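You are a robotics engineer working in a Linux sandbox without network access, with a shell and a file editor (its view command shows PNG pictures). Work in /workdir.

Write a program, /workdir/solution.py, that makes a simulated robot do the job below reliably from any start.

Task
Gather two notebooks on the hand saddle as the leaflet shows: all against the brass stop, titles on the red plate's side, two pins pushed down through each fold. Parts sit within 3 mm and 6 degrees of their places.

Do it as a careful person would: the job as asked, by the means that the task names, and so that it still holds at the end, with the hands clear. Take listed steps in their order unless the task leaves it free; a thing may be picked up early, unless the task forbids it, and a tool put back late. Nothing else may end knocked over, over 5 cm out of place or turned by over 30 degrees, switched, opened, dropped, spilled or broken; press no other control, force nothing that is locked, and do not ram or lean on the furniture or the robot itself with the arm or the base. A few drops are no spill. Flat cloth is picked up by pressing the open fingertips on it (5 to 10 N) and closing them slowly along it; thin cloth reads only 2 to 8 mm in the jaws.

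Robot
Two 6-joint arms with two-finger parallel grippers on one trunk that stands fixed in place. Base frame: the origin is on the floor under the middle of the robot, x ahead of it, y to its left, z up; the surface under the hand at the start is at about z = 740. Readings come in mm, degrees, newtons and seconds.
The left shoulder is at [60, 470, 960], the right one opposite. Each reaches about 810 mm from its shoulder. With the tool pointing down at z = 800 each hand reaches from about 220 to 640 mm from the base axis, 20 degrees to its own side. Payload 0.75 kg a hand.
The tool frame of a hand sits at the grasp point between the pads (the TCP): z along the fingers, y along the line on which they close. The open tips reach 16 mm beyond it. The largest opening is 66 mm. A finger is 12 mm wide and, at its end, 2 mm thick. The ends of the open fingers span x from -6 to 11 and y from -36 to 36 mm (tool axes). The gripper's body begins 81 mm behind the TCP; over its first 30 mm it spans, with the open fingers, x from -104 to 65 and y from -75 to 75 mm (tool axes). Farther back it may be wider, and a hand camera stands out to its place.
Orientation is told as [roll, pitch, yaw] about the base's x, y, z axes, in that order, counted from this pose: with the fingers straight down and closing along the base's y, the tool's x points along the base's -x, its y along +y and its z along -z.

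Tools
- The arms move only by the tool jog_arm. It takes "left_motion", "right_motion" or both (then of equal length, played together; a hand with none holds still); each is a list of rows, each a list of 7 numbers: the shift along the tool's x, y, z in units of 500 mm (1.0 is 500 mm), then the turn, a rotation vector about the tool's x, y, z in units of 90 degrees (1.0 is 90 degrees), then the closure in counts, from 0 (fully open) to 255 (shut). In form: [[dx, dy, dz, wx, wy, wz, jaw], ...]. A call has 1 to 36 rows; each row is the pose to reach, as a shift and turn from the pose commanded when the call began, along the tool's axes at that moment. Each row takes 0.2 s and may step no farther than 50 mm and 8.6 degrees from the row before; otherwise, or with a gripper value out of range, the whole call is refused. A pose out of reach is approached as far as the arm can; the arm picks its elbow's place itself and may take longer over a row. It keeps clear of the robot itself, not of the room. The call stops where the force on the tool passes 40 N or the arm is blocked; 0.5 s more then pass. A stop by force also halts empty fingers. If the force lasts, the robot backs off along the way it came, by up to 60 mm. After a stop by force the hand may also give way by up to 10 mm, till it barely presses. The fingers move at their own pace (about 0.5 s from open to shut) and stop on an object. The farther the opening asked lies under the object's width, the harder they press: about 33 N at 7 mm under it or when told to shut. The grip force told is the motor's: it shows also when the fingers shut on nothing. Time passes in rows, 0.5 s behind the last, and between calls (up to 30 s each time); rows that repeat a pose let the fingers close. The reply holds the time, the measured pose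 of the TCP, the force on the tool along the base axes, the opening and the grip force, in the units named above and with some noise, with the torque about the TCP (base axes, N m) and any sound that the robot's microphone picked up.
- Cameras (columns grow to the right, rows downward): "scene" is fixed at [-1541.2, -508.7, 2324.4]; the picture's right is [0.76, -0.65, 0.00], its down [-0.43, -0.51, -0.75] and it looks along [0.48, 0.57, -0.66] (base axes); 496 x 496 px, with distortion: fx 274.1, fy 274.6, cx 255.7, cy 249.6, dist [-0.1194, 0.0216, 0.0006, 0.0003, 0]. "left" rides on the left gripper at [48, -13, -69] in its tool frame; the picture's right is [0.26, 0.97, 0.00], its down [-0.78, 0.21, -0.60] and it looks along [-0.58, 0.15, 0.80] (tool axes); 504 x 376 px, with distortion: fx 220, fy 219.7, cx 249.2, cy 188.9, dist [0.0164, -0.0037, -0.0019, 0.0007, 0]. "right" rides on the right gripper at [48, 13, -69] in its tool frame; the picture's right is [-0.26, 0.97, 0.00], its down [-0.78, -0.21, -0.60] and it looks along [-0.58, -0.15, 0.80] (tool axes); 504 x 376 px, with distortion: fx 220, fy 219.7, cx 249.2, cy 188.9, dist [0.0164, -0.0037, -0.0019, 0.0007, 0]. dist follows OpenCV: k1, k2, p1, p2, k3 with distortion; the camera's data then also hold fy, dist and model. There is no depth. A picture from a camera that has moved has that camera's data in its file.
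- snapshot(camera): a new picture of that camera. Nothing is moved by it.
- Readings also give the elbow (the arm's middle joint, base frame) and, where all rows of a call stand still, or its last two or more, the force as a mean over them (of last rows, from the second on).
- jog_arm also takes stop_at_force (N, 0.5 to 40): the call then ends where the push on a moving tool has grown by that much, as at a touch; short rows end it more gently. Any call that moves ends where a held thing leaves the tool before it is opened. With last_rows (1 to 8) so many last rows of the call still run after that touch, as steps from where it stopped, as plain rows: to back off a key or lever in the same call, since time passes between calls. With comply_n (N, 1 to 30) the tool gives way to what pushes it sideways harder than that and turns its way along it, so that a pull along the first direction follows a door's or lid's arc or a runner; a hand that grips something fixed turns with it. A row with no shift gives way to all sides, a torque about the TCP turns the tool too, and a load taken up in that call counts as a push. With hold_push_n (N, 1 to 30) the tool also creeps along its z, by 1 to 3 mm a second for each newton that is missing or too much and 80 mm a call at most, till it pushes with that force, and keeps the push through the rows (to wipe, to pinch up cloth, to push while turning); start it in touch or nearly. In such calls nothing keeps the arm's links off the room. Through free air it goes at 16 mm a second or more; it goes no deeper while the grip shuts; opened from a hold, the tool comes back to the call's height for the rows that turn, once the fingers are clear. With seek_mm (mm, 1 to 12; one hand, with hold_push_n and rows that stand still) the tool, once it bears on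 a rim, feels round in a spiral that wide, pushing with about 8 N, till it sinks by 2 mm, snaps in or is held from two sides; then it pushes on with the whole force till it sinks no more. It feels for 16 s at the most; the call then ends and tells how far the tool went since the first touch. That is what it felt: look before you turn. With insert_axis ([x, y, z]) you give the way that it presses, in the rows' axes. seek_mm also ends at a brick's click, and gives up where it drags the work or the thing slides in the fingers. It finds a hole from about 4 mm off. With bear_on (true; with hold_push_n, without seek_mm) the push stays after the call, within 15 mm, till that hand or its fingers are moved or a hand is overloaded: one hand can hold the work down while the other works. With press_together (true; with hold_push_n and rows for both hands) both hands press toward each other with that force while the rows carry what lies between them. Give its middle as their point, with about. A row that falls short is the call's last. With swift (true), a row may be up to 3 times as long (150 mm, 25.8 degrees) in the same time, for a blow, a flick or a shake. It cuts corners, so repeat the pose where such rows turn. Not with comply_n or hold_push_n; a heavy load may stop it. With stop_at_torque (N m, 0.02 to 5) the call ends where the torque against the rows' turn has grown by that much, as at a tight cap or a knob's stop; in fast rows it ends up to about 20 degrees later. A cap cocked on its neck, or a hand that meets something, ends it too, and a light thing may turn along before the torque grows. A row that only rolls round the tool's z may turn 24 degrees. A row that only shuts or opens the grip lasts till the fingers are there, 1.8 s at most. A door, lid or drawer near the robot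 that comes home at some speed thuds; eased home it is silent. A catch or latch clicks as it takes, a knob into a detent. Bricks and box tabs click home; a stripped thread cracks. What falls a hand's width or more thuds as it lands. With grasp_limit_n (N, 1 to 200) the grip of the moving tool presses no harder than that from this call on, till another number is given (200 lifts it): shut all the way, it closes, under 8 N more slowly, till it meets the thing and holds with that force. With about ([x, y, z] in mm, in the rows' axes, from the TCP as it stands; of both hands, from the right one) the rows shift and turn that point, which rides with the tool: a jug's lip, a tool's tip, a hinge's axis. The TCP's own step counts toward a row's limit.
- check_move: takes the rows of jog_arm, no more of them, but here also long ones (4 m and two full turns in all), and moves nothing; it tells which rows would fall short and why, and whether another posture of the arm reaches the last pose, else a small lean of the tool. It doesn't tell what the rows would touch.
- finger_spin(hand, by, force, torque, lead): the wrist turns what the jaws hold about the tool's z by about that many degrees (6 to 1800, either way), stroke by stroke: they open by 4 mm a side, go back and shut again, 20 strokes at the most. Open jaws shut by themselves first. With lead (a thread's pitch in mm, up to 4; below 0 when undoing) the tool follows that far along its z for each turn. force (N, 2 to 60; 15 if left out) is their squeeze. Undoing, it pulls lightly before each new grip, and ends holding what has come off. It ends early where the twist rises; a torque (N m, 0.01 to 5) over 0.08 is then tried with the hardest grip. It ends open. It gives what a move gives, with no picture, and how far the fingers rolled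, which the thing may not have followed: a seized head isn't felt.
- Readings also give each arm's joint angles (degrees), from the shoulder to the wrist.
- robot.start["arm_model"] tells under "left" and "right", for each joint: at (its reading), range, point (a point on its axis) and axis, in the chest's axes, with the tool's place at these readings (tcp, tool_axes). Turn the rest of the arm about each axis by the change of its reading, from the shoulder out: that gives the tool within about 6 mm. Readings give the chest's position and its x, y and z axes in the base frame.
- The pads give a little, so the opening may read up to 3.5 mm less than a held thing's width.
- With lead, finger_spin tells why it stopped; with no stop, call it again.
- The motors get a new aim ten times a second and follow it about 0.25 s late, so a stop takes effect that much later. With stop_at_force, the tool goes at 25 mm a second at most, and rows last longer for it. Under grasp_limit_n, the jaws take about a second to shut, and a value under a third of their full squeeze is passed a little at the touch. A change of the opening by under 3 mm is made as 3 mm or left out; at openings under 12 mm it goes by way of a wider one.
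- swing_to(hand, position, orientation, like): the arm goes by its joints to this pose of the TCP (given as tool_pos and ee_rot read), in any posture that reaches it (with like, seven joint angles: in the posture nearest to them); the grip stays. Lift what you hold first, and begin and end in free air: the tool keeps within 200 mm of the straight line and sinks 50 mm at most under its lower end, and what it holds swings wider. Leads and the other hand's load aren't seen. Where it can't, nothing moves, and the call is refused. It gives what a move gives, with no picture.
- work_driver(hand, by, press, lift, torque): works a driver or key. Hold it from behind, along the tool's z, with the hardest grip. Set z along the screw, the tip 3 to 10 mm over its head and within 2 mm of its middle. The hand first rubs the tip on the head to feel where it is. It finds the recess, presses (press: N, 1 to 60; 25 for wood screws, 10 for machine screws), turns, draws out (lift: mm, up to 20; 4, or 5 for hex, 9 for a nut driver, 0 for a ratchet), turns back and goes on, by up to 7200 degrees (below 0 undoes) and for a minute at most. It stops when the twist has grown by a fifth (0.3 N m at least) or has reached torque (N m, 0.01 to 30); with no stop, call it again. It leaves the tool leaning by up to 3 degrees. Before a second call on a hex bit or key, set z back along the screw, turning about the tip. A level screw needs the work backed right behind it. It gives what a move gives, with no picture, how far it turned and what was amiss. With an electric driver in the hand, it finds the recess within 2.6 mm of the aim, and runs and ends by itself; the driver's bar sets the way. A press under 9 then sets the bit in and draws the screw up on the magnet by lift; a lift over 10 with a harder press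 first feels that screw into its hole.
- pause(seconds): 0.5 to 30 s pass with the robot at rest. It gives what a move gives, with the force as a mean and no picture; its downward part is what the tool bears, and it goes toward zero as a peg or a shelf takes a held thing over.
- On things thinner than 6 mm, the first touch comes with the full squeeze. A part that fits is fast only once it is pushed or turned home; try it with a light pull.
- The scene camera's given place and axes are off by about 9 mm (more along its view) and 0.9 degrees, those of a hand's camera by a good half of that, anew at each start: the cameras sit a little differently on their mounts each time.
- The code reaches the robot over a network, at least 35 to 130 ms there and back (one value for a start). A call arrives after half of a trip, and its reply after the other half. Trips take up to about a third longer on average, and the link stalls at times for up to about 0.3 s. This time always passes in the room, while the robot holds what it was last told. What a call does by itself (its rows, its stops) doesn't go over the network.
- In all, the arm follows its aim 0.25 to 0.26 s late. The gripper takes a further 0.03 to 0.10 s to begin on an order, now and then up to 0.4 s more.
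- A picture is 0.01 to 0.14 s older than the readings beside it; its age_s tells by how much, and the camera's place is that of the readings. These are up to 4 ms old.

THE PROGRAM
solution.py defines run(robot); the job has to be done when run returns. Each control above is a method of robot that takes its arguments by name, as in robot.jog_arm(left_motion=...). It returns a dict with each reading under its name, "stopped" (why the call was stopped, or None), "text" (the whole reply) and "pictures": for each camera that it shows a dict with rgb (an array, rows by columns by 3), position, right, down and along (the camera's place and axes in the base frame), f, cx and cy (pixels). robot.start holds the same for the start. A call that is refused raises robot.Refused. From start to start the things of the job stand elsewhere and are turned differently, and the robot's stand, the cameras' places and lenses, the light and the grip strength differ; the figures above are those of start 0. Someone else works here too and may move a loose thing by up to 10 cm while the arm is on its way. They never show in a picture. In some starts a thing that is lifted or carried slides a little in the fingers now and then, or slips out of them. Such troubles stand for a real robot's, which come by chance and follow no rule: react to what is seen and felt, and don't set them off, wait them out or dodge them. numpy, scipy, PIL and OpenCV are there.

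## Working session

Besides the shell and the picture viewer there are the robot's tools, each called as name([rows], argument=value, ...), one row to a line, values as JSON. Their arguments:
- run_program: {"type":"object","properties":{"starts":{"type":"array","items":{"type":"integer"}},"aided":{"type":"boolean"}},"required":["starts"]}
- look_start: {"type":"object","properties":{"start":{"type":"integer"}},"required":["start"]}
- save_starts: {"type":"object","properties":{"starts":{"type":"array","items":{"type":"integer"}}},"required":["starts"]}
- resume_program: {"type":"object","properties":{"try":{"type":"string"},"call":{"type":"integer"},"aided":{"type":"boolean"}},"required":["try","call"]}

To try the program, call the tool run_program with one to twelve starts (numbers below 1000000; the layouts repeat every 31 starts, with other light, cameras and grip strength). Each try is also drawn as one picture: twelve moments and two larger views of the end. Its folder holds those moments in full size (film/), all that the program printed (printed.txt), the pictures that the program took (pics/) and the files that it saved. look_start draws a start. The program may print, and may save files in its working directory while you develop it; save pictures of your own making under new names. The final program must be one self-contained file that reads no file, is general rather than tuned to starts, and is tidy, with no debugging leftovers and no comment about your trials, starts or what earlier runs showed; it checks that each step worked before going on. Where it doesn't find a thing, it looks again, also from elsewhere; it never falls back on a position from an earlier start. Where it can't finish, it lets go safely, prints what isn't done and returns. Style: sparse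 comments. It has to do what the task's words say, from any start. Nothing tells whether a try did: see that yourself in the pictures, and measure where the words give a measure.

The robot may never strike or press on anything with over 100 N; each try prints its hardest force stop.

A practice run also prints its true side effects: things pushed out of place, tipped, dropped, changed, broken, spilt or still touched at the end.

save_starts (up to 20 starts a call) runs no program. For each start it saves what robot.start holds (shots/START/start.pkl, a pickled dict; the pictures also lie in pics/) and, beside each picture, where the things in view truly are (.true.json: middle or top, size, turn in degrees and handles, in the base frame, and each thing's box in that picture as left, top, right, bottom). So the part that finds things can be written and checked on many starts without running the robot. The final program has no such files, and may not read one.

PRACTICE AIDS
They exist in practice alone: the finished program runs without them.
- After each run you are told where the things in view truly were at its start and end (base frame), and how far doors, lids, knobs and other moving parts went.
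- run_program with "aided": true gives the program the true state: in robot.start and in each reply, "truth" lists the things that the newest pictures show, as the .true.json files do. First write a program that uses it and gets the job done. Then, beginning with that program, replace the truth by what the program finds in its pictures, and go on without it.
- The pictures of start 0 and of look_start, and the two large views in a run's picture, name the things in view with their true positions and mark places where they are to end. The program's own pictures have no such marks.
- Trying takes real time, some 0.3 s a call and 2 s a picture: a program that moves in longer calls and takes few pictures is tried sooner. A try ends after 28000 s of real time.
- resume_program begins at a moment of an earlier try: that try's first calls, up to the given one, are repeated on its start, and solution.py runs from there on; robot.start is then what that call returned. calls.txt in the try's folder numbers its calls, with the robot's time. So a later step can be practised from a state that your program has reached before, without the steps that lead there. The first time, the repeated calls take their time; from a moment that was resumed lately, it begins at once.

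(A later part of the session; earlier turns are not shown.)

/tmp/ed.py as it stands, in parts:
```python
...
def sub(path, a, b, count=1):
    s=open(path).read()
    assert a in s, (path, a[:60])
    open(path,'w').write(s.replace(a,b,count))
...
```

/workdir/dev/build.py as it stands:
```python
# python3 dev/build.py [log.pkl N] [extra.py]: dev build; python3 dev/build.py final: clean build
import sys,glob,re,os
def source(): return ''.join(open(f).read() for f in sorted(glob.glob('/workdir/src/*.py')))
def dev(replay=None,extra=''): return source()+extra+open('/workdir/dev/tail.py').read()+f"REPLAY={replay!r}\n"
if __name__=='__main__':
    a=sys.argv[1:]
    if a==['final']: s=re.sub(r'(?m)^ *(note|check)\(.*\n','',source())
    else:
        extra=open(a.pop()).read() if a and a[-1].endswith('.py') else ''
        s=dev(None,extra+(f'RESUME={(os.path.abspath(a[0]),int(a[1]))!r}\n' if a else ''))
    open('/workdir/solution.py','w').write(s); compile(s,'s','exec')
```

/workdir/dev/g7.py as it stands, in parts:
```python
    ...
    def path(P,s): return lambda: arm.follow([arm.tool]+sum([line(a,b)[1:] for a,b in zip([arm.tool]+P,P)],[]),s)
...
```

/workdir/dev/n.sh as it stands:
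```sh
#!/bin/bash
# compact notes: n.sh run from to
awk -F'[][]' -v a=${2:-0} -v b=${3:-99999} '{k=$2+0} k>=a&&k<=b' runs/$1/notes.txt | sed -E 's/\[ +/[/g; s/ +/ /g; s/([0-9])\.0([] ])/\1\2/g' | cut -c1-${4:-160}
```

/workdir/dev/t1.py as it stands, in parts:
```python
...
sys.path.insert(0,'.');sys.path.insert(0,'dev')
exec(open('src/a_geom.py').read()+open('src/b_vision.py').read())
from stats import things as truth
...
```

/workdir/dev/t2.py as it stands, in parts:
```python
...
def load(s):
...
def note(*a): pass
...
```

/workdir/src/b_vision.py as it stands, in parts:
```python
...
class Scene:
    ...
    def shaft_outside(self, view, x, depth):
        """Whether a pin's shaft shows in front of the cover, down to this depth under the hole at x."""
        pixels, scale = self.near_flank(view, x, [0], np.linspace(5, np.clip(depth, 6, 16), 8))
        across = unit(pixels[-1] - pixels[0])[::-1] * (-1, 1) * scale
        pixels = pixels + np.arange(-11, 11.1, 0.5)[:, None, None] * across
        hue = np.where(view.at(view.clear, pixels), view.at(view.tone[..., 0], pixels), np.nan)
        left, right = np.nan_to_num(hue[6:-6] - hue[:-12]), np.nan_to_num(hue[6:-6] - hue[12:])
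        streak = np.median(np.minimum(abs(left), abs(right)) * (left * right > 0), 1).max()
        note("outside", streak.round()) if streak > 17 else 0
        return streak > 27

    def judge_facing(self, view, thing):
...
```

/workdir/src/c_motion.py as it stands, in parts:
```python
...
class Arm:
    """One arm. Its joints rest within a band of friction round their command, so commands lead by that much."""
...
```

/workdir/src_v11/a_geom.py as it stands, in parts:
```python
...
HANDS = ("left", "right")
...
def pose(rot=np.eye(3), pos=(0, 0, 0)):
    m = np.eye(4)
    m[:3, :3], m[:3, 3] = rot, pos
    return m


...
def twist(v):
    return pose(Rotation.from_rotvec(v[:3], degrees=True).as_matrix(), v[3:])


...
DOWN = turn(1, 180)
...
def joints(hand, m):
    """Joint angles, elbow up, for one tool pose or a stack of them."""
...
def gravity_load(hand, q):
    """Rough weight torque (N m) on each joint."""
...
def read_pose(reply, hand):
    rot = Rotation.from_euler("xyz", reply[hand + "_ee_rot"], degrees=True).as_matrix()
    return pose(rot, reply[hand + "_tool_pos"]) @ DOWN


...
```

View /tmp/a.png

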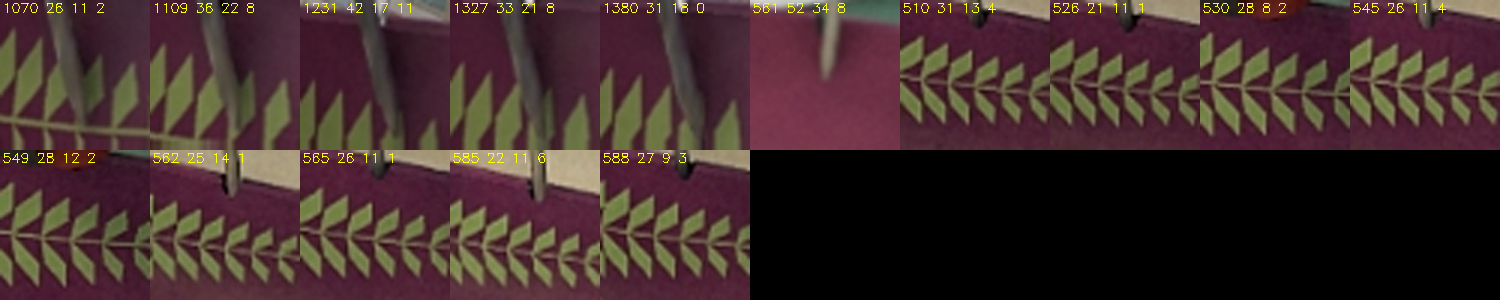

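```bash
cd /workdir; python3 - <<'EOF'
import sys; sys.path[:0]=['dev']
from ed import sub,cut
B='src/b_vision.py'
sub(B,'''        streak = np.median(np.minimum(abs(left), abs(right)) * (left * right > 0), 1).max()
        note("outside", streak.round()) if streak > 17 else 0
        return streak > 27
''','''        streak = np.percentile(np.minimum(abs(left), abs(right)) * (left * right > 0), (25, 50), 1).max(1)
        note("outside", streak.round()) if streak[1] > 24 else 0
        return (streak > (16, 27)).all()
''')
EOF
grep -n -E "slide plan|TROUBLE|plan white" runs/043_start100/notes.txt | head; dev/n.sh 043_start103 0 2000 150 | grep -B8 -A2 "has shifted" | head -60
```

```text
2:[19] plan white section 1 right 3.7 True LEAF along-32 across-20 off-65 cam+1 [  0.0  -0.0 180.0 106.0  -0.0  48.0]
13:[40] slide plan white section right 0.1 along-21 across32 off-73 cam+1
26:[61] TROUBLE the way to the white section is blocked
29:[64] TROUBLE the right arm was stopped on its way
31:[83] slide plan white section right 0.1 along-21 across32 off-73 cam+1
38:[98] plan white section -1 left 1.8 True LEAF along-40 across20 off-65 cam+1 [   0.0    0.0    0.0 -106.0   -0.0   48.0]
49:[121] slide plan white section left 0.1 along-21 across-32 off-73 cam+1
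75:[164] slide plan yellow section left 0.1 along-21 across-32 off-73 cam+1
113:[227] slide plan yellow section right 0.1 along21 across-32 off73 cam-1
138:[270] slide plan blue section right 0.1 along21 across-32 off73 cam-1
[236] pick blue sup0.98/60 S0.00/0 est[355.8 -170.2 41.7] rpy[0.4 -0.6 -4.4] true[355.1 -172.8 43] y-5 t0
[238] odd purple0.00/30
[238] pick blue sup0.96/73 S0.00/0 est[355.9 -170.1 41.9] rpy[0.6 -0.5 -4.4] true[355.1 -172.8 43] y-5 t0
[243] leaf 0.0
[246] odd purple0.00/33
[246] OVERSHOOT 7.665938726046008
[246] held blue sup0.61/56 S0.00/0 est[344.2 -187 82.7] rpy[0 -0.4 -5.3] true[358.1 -172.8 43] y-6 t0 hand[40.3 2.2 85.8] F[0.3 -0.1 -4.5] o0.0
[248] held blue sup0.30/56 S0.74/47 est[132.1 -5 170.8] rpy[-8.7 -1.5 -3.6] true[362.1 -175.7 43] y-4 t0 hand[-246.2 -57.9 36.6] F[6.7 2.3 -2.9] o0.0
[248] TROUBLE the blue section has shifted in the fingers
[252] odd purple0.03/36
[252] OVERSHOOT -12.915820292772366
--
[279] odd purple0.24/34
[279] pick blue sup0.94/54 S1.00/5 est[363.7 -173.7 41.8] rpy[0.1 -0.3 -3.1] true[362.1 -175.7 43] y-4 t0
[281] odd purple0.05/42
[281] pick blue sup1.00/61 S0.00/0 est[363.8 -173.6 41.7] rpy[0.2 -0.4 -3.2] true[362.1 -175.7 43] y-4 t0
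[283] odd purple0.06/49
[283] pick blue sup0.98/63 S0.00/0 est[363.8 -173.5 41.4] rpy[0.4 -0.4 -3.1] true[362.1 -175.7 43] y-4 t0
[288] leaf 0.0
[291] held blue sup0.37/75 S0.00/0 est[364.8 -140.1 109.9] rpy[-0.1 3 -0.1] true[365.2 -177.7 43] y-3 t0 hand[18.4 84.8 71.3] F[4.9 4.6 -3.5] o0.0
[291] TROUBLE the blue section has shifted in the fingers
[293] odd purple0.00/25
[297] odd purple0.18/28
--
[416] held blue sup1.00/33 S0.92/118 est[74.6 2.9 107.6] rpy[0.8 -0.9 1.5] true[74 2.3 107] y1 t1 hand[-29.9 -4.5 46.1] F[-4 -3.5 1.6] o3.8
[420] left blue sup1.00/43 S0.90/136 est[74.2 -0.1 92] rpy[-0 -0 -0] true[74 -0.7 92] y0 t0
[420] plan blue section -1 left 1.4 True LEAF along-40 across-20 off-65 cam+1 [0 0 0 -106 -0 56]
[423] pick blue sup0.97/59 S0.00/0 est[-311.1 -57 42.4] rpy[-0 0.1 16.6] true[-310.1 -54.4 43] y16 t0
[425] pick blue sup0.99/72 S0.00/0 est[-308.8 -56.7 42.3] rpy[0.2 0.1 16.6] true[-310.1 -54.4 43] y16 t0
[427] pick blue sup0.96/85 S0.00/0 est[-302.6 -54.6 42.1] rpy[-0.3 1 15.2] true[-305.1 -53.3 43] y15 t0
[432] leaf 0.0
[435] held blue sup0.25/68 S0.00/0 est[-311.8 -58.4 86.3] rpy[-2.1 2.9 15.7] true[-296.2 -51.2 43] y12 t0 hand[60.4 36.1 71] F[3.8 -0.9 -5.2] o0.0
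[435] TROUBLE the blue section has shifted in the fingers
[441] set blue sup0.98/55 S0.00/0 est[-296.4 -53.5 42.5] rpy[0 0.1 12.8] true[-296.2 -51.2 43] y12 t0
[462] survey [3.4, 11.4, 12.1] [1.4, 1.5, 1.7, 1.6, 1.5, 1.5, 1.7, 1.5, 1.4, 0.0, 1.4, 1.3, 1.4]
```

```bash
cd /workdir; python3 dev/build.py; dev/n.sh 043_start103 215 420 150 | grep -v -E "odd|facing" | head -70;  SRC=src_v10 OMP_NUM_THREADS=1 OPENBLAS_NUM_THREADS=1 timeout 300 python3 dev/rp.py 0.9 4 043_start103 236 238 246 283 043_start103 423 425 427 435
```

```text
[215] pick yellow sup0.99/68 S0.57/14 est[105.2 0.1 88] rpy[0.2 -0 -0] true[106 -0.1 88] y0 t0
[217] z1 2.9 0.3 [4.2 2.6 0.4]
[218] pick yellow sup0.88/67 S0.69/45 est[90.8 0.7 88.3] rpy[0.6 0.5 0.2] true[91 -0.4 89] y0 t1
[218] z0 2.1
[220] z1 3.5 2.3 [2.6 1.5 -1.2]
[224] pick yellow sup1.00/44 S0.91/81 est[80.7 -0.1 88] rpy[-0.1 -0 -0] true[81 -0.6 88] y0 t0
[224] pushed 4.3 short 2.3 gap 6.7
[226] pick yellow sup1.00/57 S0.96/94 est[80.8 -0.1 88] rpy[-0.1 -0 -0] true[81 -0.6 88] y0 t0
[227] z0 -2.0
[228] z1 1.3 1.2 [2.4 -0.6 1.1]
[231] pick yellow sup1.00/37 S0.99/73 est[73.7 0.1 88] rpy[0.1 0 0] true[74 -0.7 88] y0 t0
[231] pushed 5.3 short 1.2 gap -0.3
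[232] plan blue section 1 right 1.6 True LEAF along40 across20 off65 cam-1 [0 0 0 106 0 56]
[234] pick blue sup0.94/49 S1.00/12 est[355.8 -170.4 41.9] rpy[0.2 -0.5 -4.4] true[355.1 -172.8 43] y-5 t0
[236] pick blue sup0.98/60 S0.00/0 est[355.8 -170.2 41.7] rpy[0.4 -0.6 -4.4] true[355.1 -172.8 43] y-5 t0
[238] pick blue sup0.96/73 S0.00/0 est[355.9 -170.1 41.9] rpy[0.6 -0.5 -4.4] true[355.1 -172.8 43] y-5 t0
[243] leaf 0.0
[246] OVERSHOOT 7.665938726046008
[246] held blue sup0.61/56 S0.00/0 est[344.2 -187 82.7] rpy[0 -0.4 -5.3] true[358.1 -172.8 43] y-6 t0 hand[40.3 2.2 85.8] F[0.3 -0.1 -4.5] o0.0
[248] held blue sup0.30/56 S0.74/47 est[132.1 -5 170.8] rpy[-8.7 -1.5 -3.6] true[362.1 -175.7 43] y-4 t0 hand[-246.2 -57.9 36.6] F[6.7 2.3 -2.9] o0.0
[248] TROUBLE the blue section has shifted in the fingers
[252] OVERSHOOT -12.915820292772366
[256] set blue sup1.00/46 S0.69/36 est[363.1 -173.6 42.1] rpy[0 -0.4 -3] true[362.1 -175.7 43] y-4 t0
[277] survey [3.4, 5.1, 4.8] [1.5, 1.5, 1.7, 1.6, 1.5, 1.6, 1.6, 1.6, 1.5, 1.5, 1.5, 1.5, 1.5]
[277] plan blue section 1 right 1.6 True LEAF along40 across20 off65 cam-1 [0 0 0 106 0 56]
[279] pick blue sup0.94/54 S1.00/5 est[363.7 -173.7 41.8] rpy[0.1 -0.3 -3.1] true[362.1 -175.7 43] y-4 t0
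[281] pick blue sup1.00/61 S0.00/0 est[363.8 -173.6 41.7] rpy[0.2 -0.4 -3.2] true[362.1 -175.7 43] y-4 t0
[283] pick blue sup0.98/63 S0.00/0 est[363.8 -173.5 41.4] rpy[0.4 -0.4 -3.1] true[362.1 -175.7 43] y-4 t0
[288] leaf 0.0
[291] held blue sup0.37/75 S0.00/0 est[364.8 -140.1 109.9] rpy[-0.1 3 -0.1] true[365.2 -177.7 43] y-3 t0 hand[18.4 84.8 71.3] F[4.9 4.6 -3.5] o0.0
[291] TROUBLE the blue section has shifted in the fingers
[297] set blue sup0.96/54 S0.70/20 est[367.7 -176 41.5] rpy[0.4 -0.4 -2.1] true[366.2 -178.6 43] y-3 t0
[317] survey [3.4, 5.5, 6.6] [1.4, 1.5, 1.7, 1.6, 1.5, 1.7, 1.6, 1.5, 1.4, 0.0, 1.4, 1.3, 1.4]
[335] survey [3.4, 8.3, 11.2] [1.5, 1.5, 1.7, 1.6, 1.5, 1.8, 1.7, 1.6, 1.5, 1.5, 1.6, 1.5, 1.6]
[335] plan blue section 1 right 1.6 True LEAF along40 across20 off65 cam-1 [0 0 0 106 0 56]
[337] pick blue sup0.96/53 S0.00/0 est[368.1 -176.4 42.6] rpy[0.2 -0 -2.3] true[366.2 -178.6 43] y-3 t0
[339] pick blue sup0.95/59 S0.00/0 est[368.1 -176.3 42.2] rpy[0.3 -0.2 -2.2] true[366.2 -178.6 43] y-3 t0
[341] pick blue sup0.96/67 S0.00/0 est[368.6 -176.1 42.3] rpy[0.6 0.2 -2.2] true[366.2 -178.6 43] y-3 t0
[345] leaf 0.3
[348] held blue sup1.00/67 S0.00/0 est[368.8 -174 92.4] rpy[0 0.5 -1.7] true[367.1 -175.6 93] y-2 t1 hand[60.4 15.6 45.3] F[2.2 2.3 -3.8] o0.3
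[350] held blue sup0.95/66 S0.83/81 est[105.7 -0.4 199.3] rpy[0.3 -0.5 -0.1] true[106 -0.1 199] y-1 t0 hand[63.4 12.5 51] F[11.2 2.2 -1.3] o0.3
[350] saddle 83 0.82
[352] held blue sup0.94/66 S0.72/82 est[105.9 -0.2 146.6] rpy[0.3 -0.8 0.1] true[107 -0.1 147] y0 t1 hand[63.2 12 50] F[-0.8 0.8 2.6] o0.3
[354] held blue sup0.95/65 S0.86/77 est[105.7 -1.9 113.1] rpy[0.1 -0.7 0.6] true[106.1 -2.1 114] y0 t0 hand[63.9 11.5 50.3] F[1.5 0.3 1.8] o0.3
[358] left blue sup1.00/49 S0.86/86 est[105.9 0 92] rpy[0 -0 -0] true[106 -0.1 92] y0 t0
[358] slide plan blue section right 0.1 along21 across-32 off73 cam-1
[360] pick blue sup1.00/47 S0.53/17 est[105.4 0.3 92] rpy[-0.2 -0.1 -0] true[106 -0.1 92] y0 t0
[362] pick blue sup0.99/71 S0.53/15 est[105.2 0.3 92.1] rpy[-0.2 -0.1 0] true[106 -0.1 92] y0 t0
[363] z1 2 0.2 [2.3 1.4 0]
[364] pick blue sup0.60/67 S0.77/44 est[90.9 0 92] rpy[-0 -0 0] true[92 -0.4 93] y0 t1
[364] z0 1.6
[366] z1 4.7 3.4 [0.4 -0.1 -0.1]
[368] ASTRAY [32.8 25 103.1 172.7 0.6 -132.6] [31.1 24.6 90.1 4.4 27.2 36.4]
[370] pick blue sup0.98/54 S0.99/79 est[76.1 0.1 92.1] rpy[-0.1 -0 0] true[77 -0.7 92] y0 t0
[370] pushed 6 short 3.4 gap 2.2
[372] ASTRAY [31.9 25 101.1 -5.3 4.9 -4.9] [31.3 26.4 92.5 4.4 23.3 36.3]
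[373] TROUBLE the way to the blue section is blocked
[394] survey [3.4, 11.0, 10.2] [1.4, 1.5, 1.7, 1.6, 1.5, 1.5, 1.6, 1.6, 1.2, 1.5, 1.5, 1.5, 1.5]
[394] plan blue section 1 right 16.7 True SPINE along45 across-0 off-3 cam-1 [0 0 0 77 0 49]
[396] pick blue sup1.00/34 S0.91/119 est[76.3 0.2 92.7] rpy[0 0.1 0.1] true[77 -0.7 92] y0 t0
[398] pick blue sup1.00/51 S0.95/163 est[76.5 -0 92.3] rpy[0.1 -0.1 -0] true[77 -0.7 92] y0 t0
[400] pick blue sup1.00/68 S0.94/157 est[76.3 0.1 92.1] rpy[0 -0.1 0.1] true[77 -0.7 92] y0 t0
[401] pinch -0.4 -2.8:5.6
[403] pick blue sup1.00/54 S0.92/139 est[76.1 0.1 92.2] rpy[0 -0.2 0.1] true[77 -0.7 92] y0 t0
[405] pinch -0.6 -0.3:3.8
[406] lifted 3.8
[406] glide False
[408] held blue sup0.94/36 S0.90/62 est[76.9 -0.3 140] rpy[0.4 -0.8 0.7] true[77 -0.7 139] y0 t0 hand[-29.4 -3.7 46.9] F[2 1.1 -4.4] o3.8
[410] held blue sup0.97/35 S1.00/28 est[95.2 0.6 201] rpy[0.5 0.2 -0.2] true[95 -0.3 200] y-1 t1 hand[-29.5 -4.2 47.2] F[12.2 5.6 0.5] o3.8
[410] saddle 45 1.0
```

View /tmp/a.png

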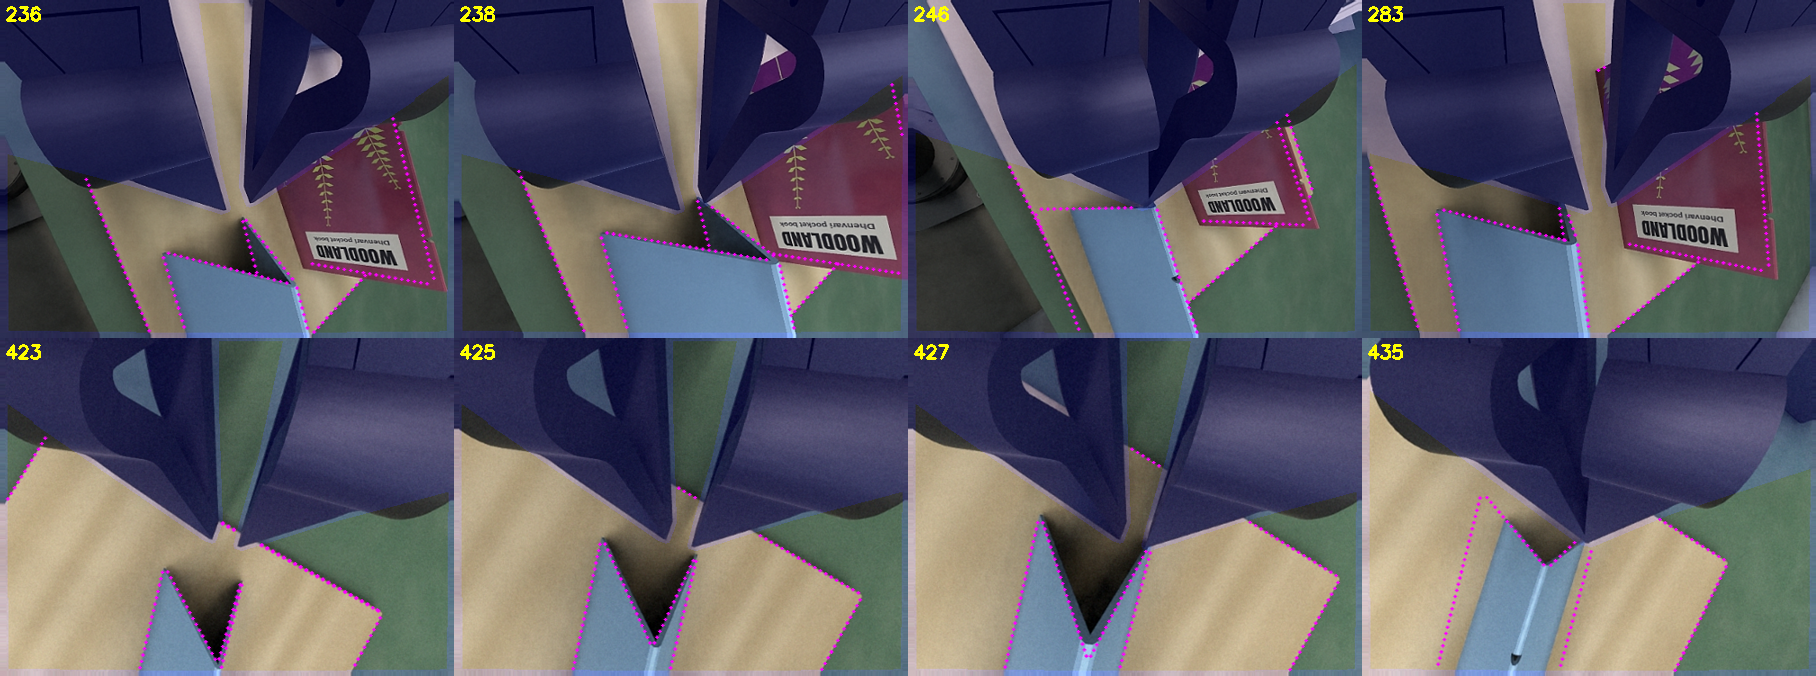

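```bash
cd /workdir; cat /tmp/q5.py; export OMP_NUM_THREADS=1 OPENBLAS_NUM_THREADS=1; python3 /tmp/q5.py runs/043_start103/log.pkl right 233 245; python3 /tmp/q5.py runs/043_start103/log.pkl right 278 290;  python3 /tmp/q5.py runs/043_start103/log.pkl left 422 434; cat src/d_plan.py
```

```text
import sys,pickle; sys.path[:0]=['.','dev']
import build; exec(build.dev())
L=pickle.load(open(sys.argv[1],'rb'))['log']; hand=sys.argv[2]; np.set_printoptions(precision=2)
prev=None
for k in range(int(sys.argv[3]),int(sys.argv[4])):
    n,kw,r=L[k]
    if n=='snapshot' or isinstance(r,str): print(k+1,n); continue
    m=read_pose(r,hand); q=joints(hand,m); rows=kw.get(hand+'_motion')
    print(k+1,n[:3],len(rows) if rows else '',(np.array(rows[0][:3])*500).round(1) if rows and len(rows)==4 else '',q-prev if prev is not None else q,m[:3,3].round(1),round(float(stretch(hand,m))),r[hand+'_opening'],(r['stopped'] or '')[:10]); prev=q
234 snapshot
235 jog 8  [ 50.75  38.07  92.04 -32.96  79.34  -8.82] [ 385.30 -240.60  816.40] 461 11.9 
236 snapshot
237 jog 8  [-1.86  1.18  3.47 -2.03 -4.21  0.67] [ 389.30 -261.00  795.00] 449 11.9 
238 snapshot
239 jog 4 [ 6.80 -5.30 -1.30] [-1.17  0.02 -0.29  0.79  0.92 -1.01] [ 390.90 -268.10  796.20] 450 11.9 
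240 jog 4 [ 2.20 -0.60  2.80] [-0.43 -0.02 -0.27  0.56  0.16 -0.69] [ 391.70 -269.20  796.50] 451 11.9 
241 jog 4 [ 1.10 -0.50  2.80] [-0.15 -0.03 -0.10  0.38 -0.06 -0.20] [ 391.70 -269.00  796.30] 452 11.9 
242 jog 4 [ 2.10 -0.30  2.70] [-0.23 -0.03  0.03  0.34  0.02 -0.17] [ 391.40 -270.10  796.00] 452 11.9 
243 jog 7  [-0.05 -0.05  0.06  0.01 -0.11 -0.27] [ 391.60 -270.30  796.00] 451 0.0 
244 jog 5  [ 0.01 -0.62 -0.33  2.11  1.32 -0.59] [ 385.70 -268.40  800.50] 452 0.0 
245 jog 5  [-0.31 -4.82 -0.39  1.79  4.81 -2.55] [ 382.60 -269.00  839.00] 454 0.0 
279 snapshot
280 jog 7  [ 50.91  36.73  97.27 -42.88  77.57  -8.63] [ 399.20 -263.00  823.70] 443 11.5 
281 snapshot
282 jog 7  [-2.46  1.29  2.46 -1.78 -4.13  1.03] [ 406.70 -281.70  803.90] 434 11.5 
283 snapshot
284 jog 4 [ 0.10  5.90 -2.50] [ 1.11  0.61  0.29 -1.07  0.78 -0.07] [ 402.90 -279.80  802.60] 433 11.5 
285 jog 4 [ 0.40 -0.80 -4.40] [ 0.20 -0.06  0.06 -0.86  0.10  0.37] [ 404.50 -279.10  804.40] 433 11.5 
286 jog 4 [-2.90  6.40  3.90] [ 0.48  0.22  0.71 -0.31 -0.16  0.76] [ 400.80 -279.70  801.50] 430 11.5 
287 jog 4 [ 2.20 -2.00 -1.90] [ 0.00 -0.04  0.19 -0.33  0.07  0.51] [ 401.00 -280.70  802.00] 429 11.5 
288 jog 7  [ 0.00 -0.03  0.00  0.01  0.02 -0.02] [ 401.00 -280.70  802.20] 429 0.0 
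289 jog 5  [ 0.02 -0.89  0.03 -3.03  1.29 -1.09] [ 409.70 -282.00  815.60] 429 0.0 
290 jog 5  [ 0.00 -5.40 -0.03 -1.71  3.55 -4.34] [ 417.50 -281.60  861.30] 429 0.0 
423 snapshot
424 jog 7  [ -6.48  25.96 121.67  77.80  37.34  26.23] [479.60 398.50 802.40] 346 12.2 
425 snapshot
426 jog 7  [ 2.99  4.38 -2.90  4.83 -1.49 -2.88] [493.40 380.20 784.70] 358 12.2 
427 snapshot
428 jog 4 [ 6.80 -2.90  4.30] [ 1.46  0.15 -1.07 -0.60 -0.71  0.91] [497.90 371.60 786.10] 363 12.2 
429 jog 4 [ 1.80 -2.00  0.50] [ 0.35 -0.06  0.09  0.18 -1.47  0.13] [499.00 373.10 784.20] 362 12.2 
430 jog 4 [ 6.10 -5.10 -2.50] [ 0.02 -0.31 -0.02  0.31 -0.60 -0.15] [501.30 374.70 786.10] 362 12.2 
431 jog 4 [ 3.20 -0.70  0.60] [ 0.36 -0.05  0.07 -0.08 -0.68  0.29] [501.10 373.90 785.20] 362 12.2 
432 jog 7  [ 0.04  0.02 -0.05 -0.48 -0.01  0.68] [500.60 373.70 784.80] 362 0.0 
433 jog 5  [-0.00 -1.56  0.85 -1.47 -0.69  1.73] [497.90 376.10 790.80] 359 0.0 
434 jog 5  [  0.02  -6.75   0.35 -11.28   0.42  12.91] [496.10 380.10 829.20] 357 0.0 

# ---------------------------------------------------------------- choosing grasps

PINCH_DEPTH, FOLD_OPENING, LEAF_OPENING = 3.0, 36.0, 12.0
HOVER, GLIDE, WORST = 108.0, 16.0, 55.0
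AIRBORNE = 14.0  # the cost of carrying a fold high up by its spine, from where it may drop
BOARD_PLACES = grid(np.arange(-360, 361, 30), np.arange(-120, 121, 10), np.arange(0, 360, 22.5))
NEARBY = grid(np.arange(-48, 49, 12), np.arange(-48, 49, 12), np.arange(-105, 106, 15))
Grasps = namedtuple("Grasps", "takes holds costs opening risk")
Plan = namedtuple("Plan", "cost hand grasps grasp goal tool")
NO_PLAN = Plan(np.inf, None, None, None, None, None)


def strain(hand, tools, margin=0):
    """How awkward each tool pose is; infinite where the arm cannot take it."""
    q, reach = joints(hand, tools), stretch(hand, tools) + margin
    room = np.minimum(q - JOINT_LOW, JOINT_HIGH - q).min(-1)
    cost = (np.maximum(reach - 575, 0) / 16) ** 2 + (np.maximum(reach - STEADY_REACH, 0) / 3) ** 2
    cost += (np.maximum(20 - room, 0) / 10) ** 2
    return np.where((reach < REACH) & (room > 6), cost, np.inf)


def spine_grasps():
    """Tool poses in a fold's frame, as it is taken and as it is then held, and what speaks against each.

    The fingers lean along the ridge, so that one corner of each meets the spine.
    """
    rows = grid(np.arange(20, 61, 5), np.arange(-12, 13, 4), (-5, 0, 5), (1, -1), (1, -1))
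    poses = [[shift(offset, 0, FOLD_HEIGHT - PINCH_DEPTH) @ turn(0, across * share) @ turn(1, along * way)
              @ turn(2, 90 - 90 * side) @ DOWN @ shift(*-TIP + (4.9 * side * way, 0, 0))
              for along, across, offset, way, side in rows] for share in (1, 0)]
    return Grasps(*np.array(poses), (((rows[:, :3] - (28, 0, 0)) / (22, 5, 3)) ** 2).sum(1) + 2, FOLD_OPENING, 1.2)


def leaf_grasps():
    """Grasps on both faces of one leaf, at an end of the fold; one finger reaches under the leaf."""
    takes, costs, fingers = [], [], finger_points(LEAF_OPENING, 25)
    for end, leaf, side, lean, depth, overlap in grid((1, -1), (1, -1), (1, -1), (25, 32, 40, 50, 60, 70), (40, 50, 60, 70), (5, 9)):
        ridge = shift(z=FOLD_HEIGHT - 1.5)
        take = (ridge @ turn(0, 20 * leaf) @ shift(end * (FOLD_LENGTH / 2 - overlap), 0, -depth) @ turn(1, end * lean)
                @ turn(2, 90 - 90 * side * end) @ DOWN @ shift(*-TIP - (4.9 * side, 0, 0)))
        beyond = Obstacles([(ridge @ turn(0, -20 * leaf), hull(grid((-70, 70), (-0.6, 0.6), (-90, 1.5))))])
        if beyond.distance(apply(take, fingers)) > 2.5:
            takes.append(take)
            costs.append(((lean - 42) / 24) ** 2 + ((depth - 58) / 25) ** 2 + (9 - overlap) / 3 + (1 - side) / 2)
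    return Grasps(np.array(takes), np.array(takes), np.array(costs), LEAF_OPENING, 0.3)


def end_pushes():
    """Poses in which the lowest corner of the shut fingertips meets an end of the ridge."""
    rows = grid((1, -1), (1, -1), (-25, 0, 25), (5, 15, 25, 35, 45), np.arange(-40, 51, 10))
    poses = np.array([shift(end * FOLD_LENGTH / 2, 0, FOLD_HEIGHT) @ turn(2, yaw) @ turn(1, end * out)
                      @ pointing((0, 0, 0), 90 * side, lean) @ shift(*-TIP - (np.clip(lean / 4, -4.9, 4.9), 2.3 * end * side, 0))
                      for end, side, yaw, out, lean in rows])
    return Grasps(poses, poses, (((rows[:, 2:] - (0, 28, 30)) / (22, 13, 28)) ** 2).sum(1), 0.0, 0.0)


LEAVES, PINCHES, PUSHES = leaf_grasps(), spine_grasps(), end_pushes()


def backed(plan, distance):
    """The plan's grasp, drawn back along the way by which the fingers come."""
    return plan.grasp @ shift(z=-distance) if plan.grasps is LEAVES else raised(plan.grasp, distance)


def clearance(hand, tool, opening, obstacles, others):
    """Least room round the hand: the body to everything, the fingers to all but what they work on."""
    body = np.r_[apply(tool, BODY), arm_points(hand, tool)]
    return min(obstacles.distance(body) - 4, others.distance(apply(tool, finger_points(opening))))


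def crowding(room):
    return np.inf if room < 5 else (max(18 - room, 0) / 7) ** 2


def cheapest(plans):
    return min(plans, key=lambda plan: plan.cost, default=NO_PLAN)


def toil(hand, grasps, starts, goals):
    """The cost of carrying a fold between these tool poses."""
    turned = np.abs(joints(hand, goals) - joints(hand, starts)).max(-1)
    return grasps.risk * (np.linalg.norm((goals - starts)[..., :3, 3], axis=-1) + turned) / 110


class Planner:
    """Chooses hand and grasp for carrying one fold. A goal is a pair of a cost and the fold's pose."""

    def __init__(self, scene, fold):
        saddle = scene.things[1]
        self.scene, self.fold, self.stop = scene, fold, scene.frame(saddle)[:3, 3]
        self.all, self.own = Obstacles(scene.solids([fold])), Obstacles([(np.eye(4), fold.shape.hulls[0])])
        self.upright = Obstacles([solid for solid in scene.solids([fold, scene.things[0]]) if solid[1] is not TABLE])
        self.beside = Obstacles([solid for solid in scene.solids([fold] + [t for t in scene.things if t.parent is saddle])
                                 if solid[1] is not saddle.shape.hulls[1]])

    def crowding(self, hand, grasps, place, grasp):
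        room = clearance(hand, place @ grasp, grasps.opening, self.all, self.all if grasps is LEAVES else self.beside)
        return crowding(room) + crowding(self.own.distance(apply(grasp, BODY)) + 2)

    def strain(self, hand, grasps, place):
        """The cost of each grasp at a place. On the saddle only the outer end is free."""
        cost = strain(hand, place @ grasps.holds)
        if place[2, 3] < BOARD_Z + 20:
            return cost
        stop = apply(inv(place), self.stop)[0]
        cost += grasps.risk * np.minimum(strain(hand, raised(place, BOARD_Z + 50 + HOVER - place[2, 3]) @ grasps.holds), 4)
        if grasps is PUSHES:  # the wrist unbends in a push
            cost += (np.maximum(42 - joints(hand, place @ grasps.holds)[:, 4], 0) / 6) ** 2
        if grasps is not PINCHES:
            return np.where(grasps.holds[:, 0, 3] * stop > 0, np.inf, cost)
        return cost + 1.2 * (grasps.holds[:, 0, 0] * stop < 0)

    def carry(self, start, goals, grasps, bound):
        options = []
        for hand in HANDS:
            takes = start @ grasps.takes
            pick = grasps.costs + strain(hand, takes)
            for extra, goal in goals if pick.min() < bound else ():
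                costs = pick + extra + self.strain(hand, grasps, goal) + toil(hand, grasps, takes, goal @ grasps.holds)
                options += [(costs[k], hand, k, goal) for k in np.flatnonzero(costs < bound)]
        best, picks = NO_PLAN._replace(cost=bound), {}
        for cost, hand, k, goal in sorted(options, key=lambda option: option[0])[:2500]:
            if cost >= best.cost:
                break
            if (hand, k) not in picks:
                picks[hand, k] = self.crowding(hand, grasps, start, grasps.takes[k])
            if cost + picks[hand, k] < best.cost:
                cost += picks[hand, k] + self.crowding(hand, grasps, goal, grasps.holds[k])
                best = cheapest([best, Plan(cost, hand, grasps, grasps.takes[k], goal, goal @ grasps.holds[k])])
        return best if best.hand else NO_PLAN

    def direct(self, start, goals, bound=WORST):
        """The better of a leaf grasp and a spine grasp, each with its own list of goals."""
        leaf = self.carry(start, goals[0], LEAVES, bound)
        return cheapest([leaf, self.carry(start, goals[1], PINCHES, min(bound, leaf.cost))])

    def free(self, way, points):
        rooms = [self.upright.distance(apply(m, points)) for m in way]
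        return min(rooms) > min(rooms[0] - 1, 5)

    def glide(self, start, plan):
        """The tool's straight way to a place on the board with the fold just above it, unless something is in it."""
        way, grasp = [raised(m, GLIDE) for m in line(start, plan.goal)], inv(plan.goal) @ plan.tool
        tools = [within_reach(plan.hand, m @ blend(plan.grasp, grasp, t)) for m, t in zip(way, np.linspace(0, 1, len(way)))]
        q = joints(plan.hand, np.array(tools))
        smooth = np.abs(np.diff(q, axis=0)).max() < 20 and ((q > JOINT_LOW) & (q < JOINT_HIGH)).all()
        return tools if smooth and self.free(way, FOLD_RIM) and self.free(tools, BODY) else None

    def guess(self, places, goals, kinds, spine=0.0):
        """Rough costs of carrying between each of the places and the goals."""
        guesses = np.full(len(places), np.inf)
        ends = [[self.beside.distance(apply(place, grid([end], (-12, 12), (60, 90)))) for place in places] for end in (-105, 105)]
        tight = (np.maximum(22 - np.array(ends), 0) / 9) ** 2
        for (grasps, options), hand in itertools.product(zip(kinds, goals), HANDS):
            table = np.array([extra + grasps.costs + self.strain(hand, grasps, goal) for extra, goal in options])
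            for k in np.argsort(table.min(0))[:160]:
                goal = options[table[:, k].argmin()][1]
                cost = table[:, k].min()
                cost += self.crowding(hand, grasps, goal, grasps.holds[k]) if cost < WORST else 0
                if cost < WORST:
                    tools = places @ grasps.holds[k]
                    cost += strain(hand, tools) + toil(hand, grasps, goal @ grasps.holds[k], tools)
                    guesses = np.minimum(guesses, cost + (tight[int(grasps.holds[k, 0, 3] > 0)] if grasps is LEAVES else spine))
        return guesses

    def relay(self, start, goals, bound=WORST):
        """The way to a free place on the board from which the fold can reach a goal; the cost is that of both ways."""
        board = self.scene.frame(self.scene.things[0])
        here = inv(board) @ start
        places = np.array([standing(*row, 0) for row in np.r_[BOARD_PLACES, NEARBY + (*here[:2, 3], heading(here))]])
        feet = places[:, :2] @ grid((-42, 42), (-32, 32), [0], [1]).T
        places = board @ places[(np.abs(feet).max(2) < (416, 156)).all(1)]
        rooms = np.array([self.upright.distance(apply(place, FOLD_RIM)) for place in places])
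        places, rooms = places[rooms > 7], rooms[rooms > 7]
        near = (np.linalg.norm((places - start)[:, :3, 3], axis=1) < 170) & (places[:, :3, 0] @ start[:3, 0] > -0.5)
        near[near] = [self.free([blend(start, place, t) for t in np.arange(0, 1, 0.2)], FOLD_RIM) for place in places[near]]
        guesses = (self.guess(places, [[(0, start)]] * 2, (LEAVES, PINCHES._replace(holds=PINCHES.takes)), AIRBORNE * ~near)
                   + self.guess(places, goals, (LEAVES, PINCHES)) + (np.maximum(30 - rooms, 0) / 14) ** 2)
        best = NO_PLAN._replace(cost=bound)
        for _ in range(24):
            if guesses.min(initial=np.inf) >= best.cost:
                break
            place = places[guesses.argmin()]
            guesses[(np.linalg.norm((places - place)[:, :3, 3], axis=1) < 25) & (places[:, :3, 0] @ place[:3, 0] > 0.97)] = np.inf
            first = self.direct(start, [[(0, place)]] * 2, best.cost)
            if first.grasps is PINCHES and not self.glide(start, first):
                first = self.direct(start, ([(0, place)], [(AIRBORNE, place)]), best.cost)
            if first.hand:
                best = cheapest([best, first._replace(cost=first.cost + self.direct(place, goals, best.cost - first.cost).cost)])
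        return best if best.hand else NO_PLAN


PIN_OPENING = 30.0
PIN_GRIP_DEPTH = 12.0
PUSH_MARGIN = 24.0  # reach kept in hand for setting a pin upright


def pin_grasp(azimuth, lean):
    """Tool pose in a pin's frame; the wrist leans toward the azimuth, the camera below it."""
    return shift(z=-PIN_GRIP_DEPTH) @ turn(2, azimuth + 180) @ DOWN @ turn(1, -lean) @ shift(*-TIP)


PIN_LEANS, AZIMUTHS = np.arange(10, 86, 5), np.arange(0, 360, 10)
PIN_GRASPS = np.array([[pin_grasp(azimuth, lean) for azimuth in AZIMUTHS] for lean in PIN_LEANS])


def best_pin_grasp(scene, hand, pin, place, row, rise, margin):
    """Cost and tool pose for holding a pin at this place, and up to rise above it, with one of the leans."""
    tools, rest = place @ PIN_GRASPS[row], Obstacles(scene.solids([pin]))
    beside = Obstacles(scene.solids([pin] + [t for t in scene.things if t.kind in FOLDS and t.parent]))
    costs = np.maximum(strain(hand, tools, margin), strain(hand, raised(tools, rise), margin))
    costs = costs + stretch(hand, tools) / 60 - min(stretch(hand, tools)) / 60
    best = (np.inf, None)
    for k in np.argsort(costs):
        if costs[k] >= best[0]:
            break
        room = clearance(hand, raised(tools[k], 3 * (place[2, 2] < 0.5)), PIN_OPENING, rest, beside) + 3
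        best = min(best, (costs[k] + crowding(room), tools[k]), key=lambda option: option[0])
    return best


def pin_frame(scene, pin):
    """A pin's pose; one that stands in its block counts as upright."""
    return scene.frame(pin) if pin.stray else shift(*scene.frame(pin)[:3, 3])


def plan_pin(scene, pins, seat):
    """The cheapest cost, hand, pin, lean and tool poses for taking it and for pushing it into the seat."""
    best = (np.inf, None, None, None, None, None)
    for hand in HANDS:
        for row, lean in enumerate(PIN_LEANS):
            cost, push = best_pin_grasp(scene, hand, None, seat, row, 50, PUSH_MARGIN)
            cost += ((lean - 20) / 20) ** 2
            for pin in pins if cost < best[0] else ():
                more, take = best_pin_grasp(scene, hand, pin, pin_frame(scene, pin), row, 25, 0)
                if cost + more < best[0]:
                    best = (cost + more, hand, pin, row, take, push)
    return best


def viewpoint(scene, hand, target, wish, distance, solids=()):
    """A free tool pose whose camera sees the target, from about the direction that wish rates lowest."""
    rows = grid(np.arange(0, 360, 15), (12, 24, 38, 52, 66, 80, 89), (0.85, 1, 1.25, 1.6, 2), np.arange(0, 360, 30))
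    aim = Rotation.from_euler("ZYZ", np.c_[rows[:, 0], 270 - rows[:, 1], rows[:, 3]], degrees=True).as_matrix()
    toward = -aim[:, :, 2]
    cameras = np.tile(np.eye(4), (len(rows), 1, 1))
    cameras[:, :3, :3], cameras[:, :3, 3] = aim @ turn(0, -10)[:3, :3], target + toward * rows[:, 2:3] * distance
    tools = cameras @ inv(scene.mounts[hand])
    costs = wish(toward) + strain(hand, tools) + (np.log(rows[:, 2]) / 0.25) ** 2
    costs += np.linalg.norm(joints(hand, tools) - scene.readings[hand], axis=1) / 120 + 1.5 * (tools[:, 2, 2] > -0.35)
    obstacles = Obstacles(scene.solids() + list(solids))
    screens, points = Obstacles(list(solids)) if solids else None, np.r_[BODY, finger_points(OPEN)]
    for k in np.argsort(costs)[:min(np.isfinite(costs).sum(), 1500)]:
        if obstacles.distance(np.r_[apply(tools[k], points), arm_points(hand, tools[k])]) < 32:
            continue
        if screens and screens.distance(np.linspace(cameras[k, :3, 3], target, 15)[:-2]) < 6:
            continue
        return tools[k]
    return None
```

```bash
cd /workdir; cat > dev/fb.py <<'EOF'
# friction bands per start: python3 dev/fb.py RUNPREFIX
import sys,pickle,glob; sys.path[:0]=['.','dev']
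import build; exec(build.dev())
np.set_printoptions(precision=2)
def rows_of(d):
    L=pickle.load(open(d+'/log.pkl','rb'))['log']; cmd={}; last={}; out={h:[] for h in HANDS}
    for k,(n,kw,r) in enumerate(L):
        if n=='snapshot' or isinstance(r,str): continue
        if n=='swing_to':
            h=kw['hand']; cmd[h]=pose(Rotation.from_euler('xyz',kw['orientation'],degrees=True).as_matrix(),kw['position'])@DOWN
        else:
            h='left' if 'left_motion' in kw else 'right'; rows=kw[h+'_motion']
            if h not in cmd: continue
            P=[cmd[h]]+[cmd[h]@twist(np.r_[np.array(x[3:6])*90,np.array(x[:3])*500]) for x in rows]; cmd[h]=P[-1]
            Q=joints(h,np.array(P)); q=joints(h,read_pose(r,h))
            if r['stopped']: cmd.pop(h); continue
            if len(rows)>=6 and h in last:
                tailmove=Q[-1]-Q[max(len(Q)-6,0)]; mono=(np.abs(np.diff(Q[-6:],axis=0)).sum(0)<np.abs(tailmove)+0.02)
                way=np.sign(tailmove)*(np.abs(tailmove)>0.3)*mono*(np.abs(q-last[h])>1)
                out[h].append((k+1,way,q-Q[-1],gravity_load(h,q),q))
        last[h]=joints(h,read_pose(r,h))
    return out
if __name__=='__main__':
  for d in sorted(glob.glob(f'runs/{sys.argv[1]}*')):
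    out=rows_of(d)
    for h in HANDS:
        W,R,G=(np.array([x[i] for x in out[h]]) for i in (1,2,3)); E=R-Arm.SAG*G; B=Arm.BAND+Arm.BAND_LOAD*np.abs(G)
        ratio=[];mid=[];res=[]
        for j in range(6):
            ok=(W[:,j]!=0)&(np.abs(E[:,j])<3); A=np.c_[np.ones(ok.sum()),-W[ok,j]*B[ok,j]]
            x=least_squares(lambda x:A@x-E[ok,j],[0,1],loss='soft_l1',f_scale=.1).x; mid.append(x[0]); ratio.append(x[1]); res.append(np.percentile(np.abs(A@x-E[ok,j]),80))
        print(d[-3:],h[0],'ratio',np.array(ratio),'mid',np.array(mid),'res80',np.array(res))
EOF
OMP_NUM_THREADS=1 OPENBLAS_NUM_THREADS=1 timeout 300 python3 dev/fb.py 043
```

```text
100 l ratio [0.86 0.93 1.39 1.33 0.76 0.67] mid [ 0.01 -0.00  0.04 -0.17  0.01  0.06] res80 [0.18 0.11 0.18 0.41 0.25 0.41]
100 r ratio [0.50 0.95 1.74 1.30 0.76 0.73] mid [ 0.01  0.02  0.03 -0.01 -0.01 -0.03] res80 [0.11 0.16 0.31 0.58 0.33 0.61]
101 l ratio [0.82 0.92 1.62 1.31 1.02 0.03] mid [ 0.00  0.05  0.04 -0.18 -0.04  0.24] res80 [0.18 0.20 0.35 0.49 0.27 0.62]
101 r ratio [0.75 0.95 1.33 1.16 0.50 0.48] mid [-0.00  0.01  0.03 -0.02  0.03 -0.03] res80 [0.20 0.24 0.35 0.33 0.32 0.39]
103 l ratio [0.77 0.95 1.33 1.62 0.50 0.98] mid [-0.05  0.02 -0.01 -0.13  0.05  0.02] res80 [0.17 0.19 0.41 0.38 0.36 0.45]
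103 r ratio [0.78 0.93 1.02 1.48 0.50 1.15] mid [-0.05  0.02 -0.04 -0.06  0.04  0.01] res80 [0.20 0.26 0.43 0.40 0.39 0.49]
104 l ratio [0.90 0.98 1.30 1.77 0.58 1.10] mid [ 0.03  0.04 -0.09 -0.15  0.09  0.14] res80 [0.23 0.19 0.38 0.32 0.33 0.38]
104 r ratio [0.62 0.96 1.45 1.37 0.60 0.69] mid [-0.03  0.04 -0.09 -0.11  0.16 -0.09] res80 [0.17 0.19 0.31 0.45 0.33 0.45]
t93 l ratio [1.06 1.01 1.18 0.93 0.55 0.66] mid [-0.05  0.05 -0.07 -0.21  0.11  0.15] res80 [0.27 0.20 0.28 1.03 0.33 0.57]
t93 r ratio [0.91 0.96 1.32 1.28 0.92 1.03] mid [-0.02  0.04 -0.03 -0.09  0.07  0.03] res80 [0.21 0.20 0.34 0.30 0.34 0.37]
t95 l ratio [0.96 1.03 1.36 0.81 0.76 1.16] mid [-0.06 -0.00  0.02 -0.12  0.10  0.03] res80 [0.21 0.20 0.37 0.43 0.32 0.57]
t95 r ratio [0.85 0.89 1.55 0.72 0.65 0.06] mid [-0.06 -0.02  0.04 -0.02  0.08  0.08] res80 [0.24 0.22 0.41 0.47 0.33 0.52]
t96 l ratio [0.59 1.33 0.85 1.68 0.14 1.27] mid [-0.15  0.72 -1.34 -0.36  2.03  0.39] res80 [0.35 0.88 1.23 1.16 1.67 1.53]
t96 r ratio [0.96 0.92 1.21 1.47 0.59 0.62] mid [-0.04  0.02 -0.03 -0.06  0.05  0.00] res80 [0.17 0.18 0.37 0.31 0.34 0.33]
t97 l ratio [0.68 0.99 1.32 1.24 0.81 0.33] mid [ 0.03  0.10 -0.20 -0.16  0.18  0.03] res80 [0.22 0.19 0.48 0.64 0.84 0.95]
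t97 r ratio [0.65 0.96 1.19 0.94 0.67 0.66] mid [-0.02 -0.02  0.05  0.04 -0.05  0.01] res80 [0.17 0.18 0.33 0.54 0.32 0.56]
t98 l ratio [ 0.61  0.97  0.79  0.63  0.51 -0.14] mid [ 0.14  0.02  0.08 -0.20 -0.29  0.31] res80 [0.20 0.42 0.65 0.99 0.64 1.09]
t98 r ratio [0.90 0.95 0.88 1.27 0.64 0.46] mid [ 0.11  0.09 -0.21 -0.10  0.15  0.09] res80 [0.21 0.32 0.51 0.48 0.35 0.55]
t99 l ratio [0.53 0.89 1.04 1.33 0.46 0.71] mid [-0.05  0.05 -0.08 -0.16  0.12  0.12] res80 [0.14 0.22 0.38 0.38 0.33 0.43]
t99 r ratio [2.68 0.98 1.35 1.74 0.92 1.38] mid [ 0.52  0.11 -0.18 -0.08  0.07 -0.04] res80 [0.92 0.62 0.86 0.89 0.69 2.02]
```

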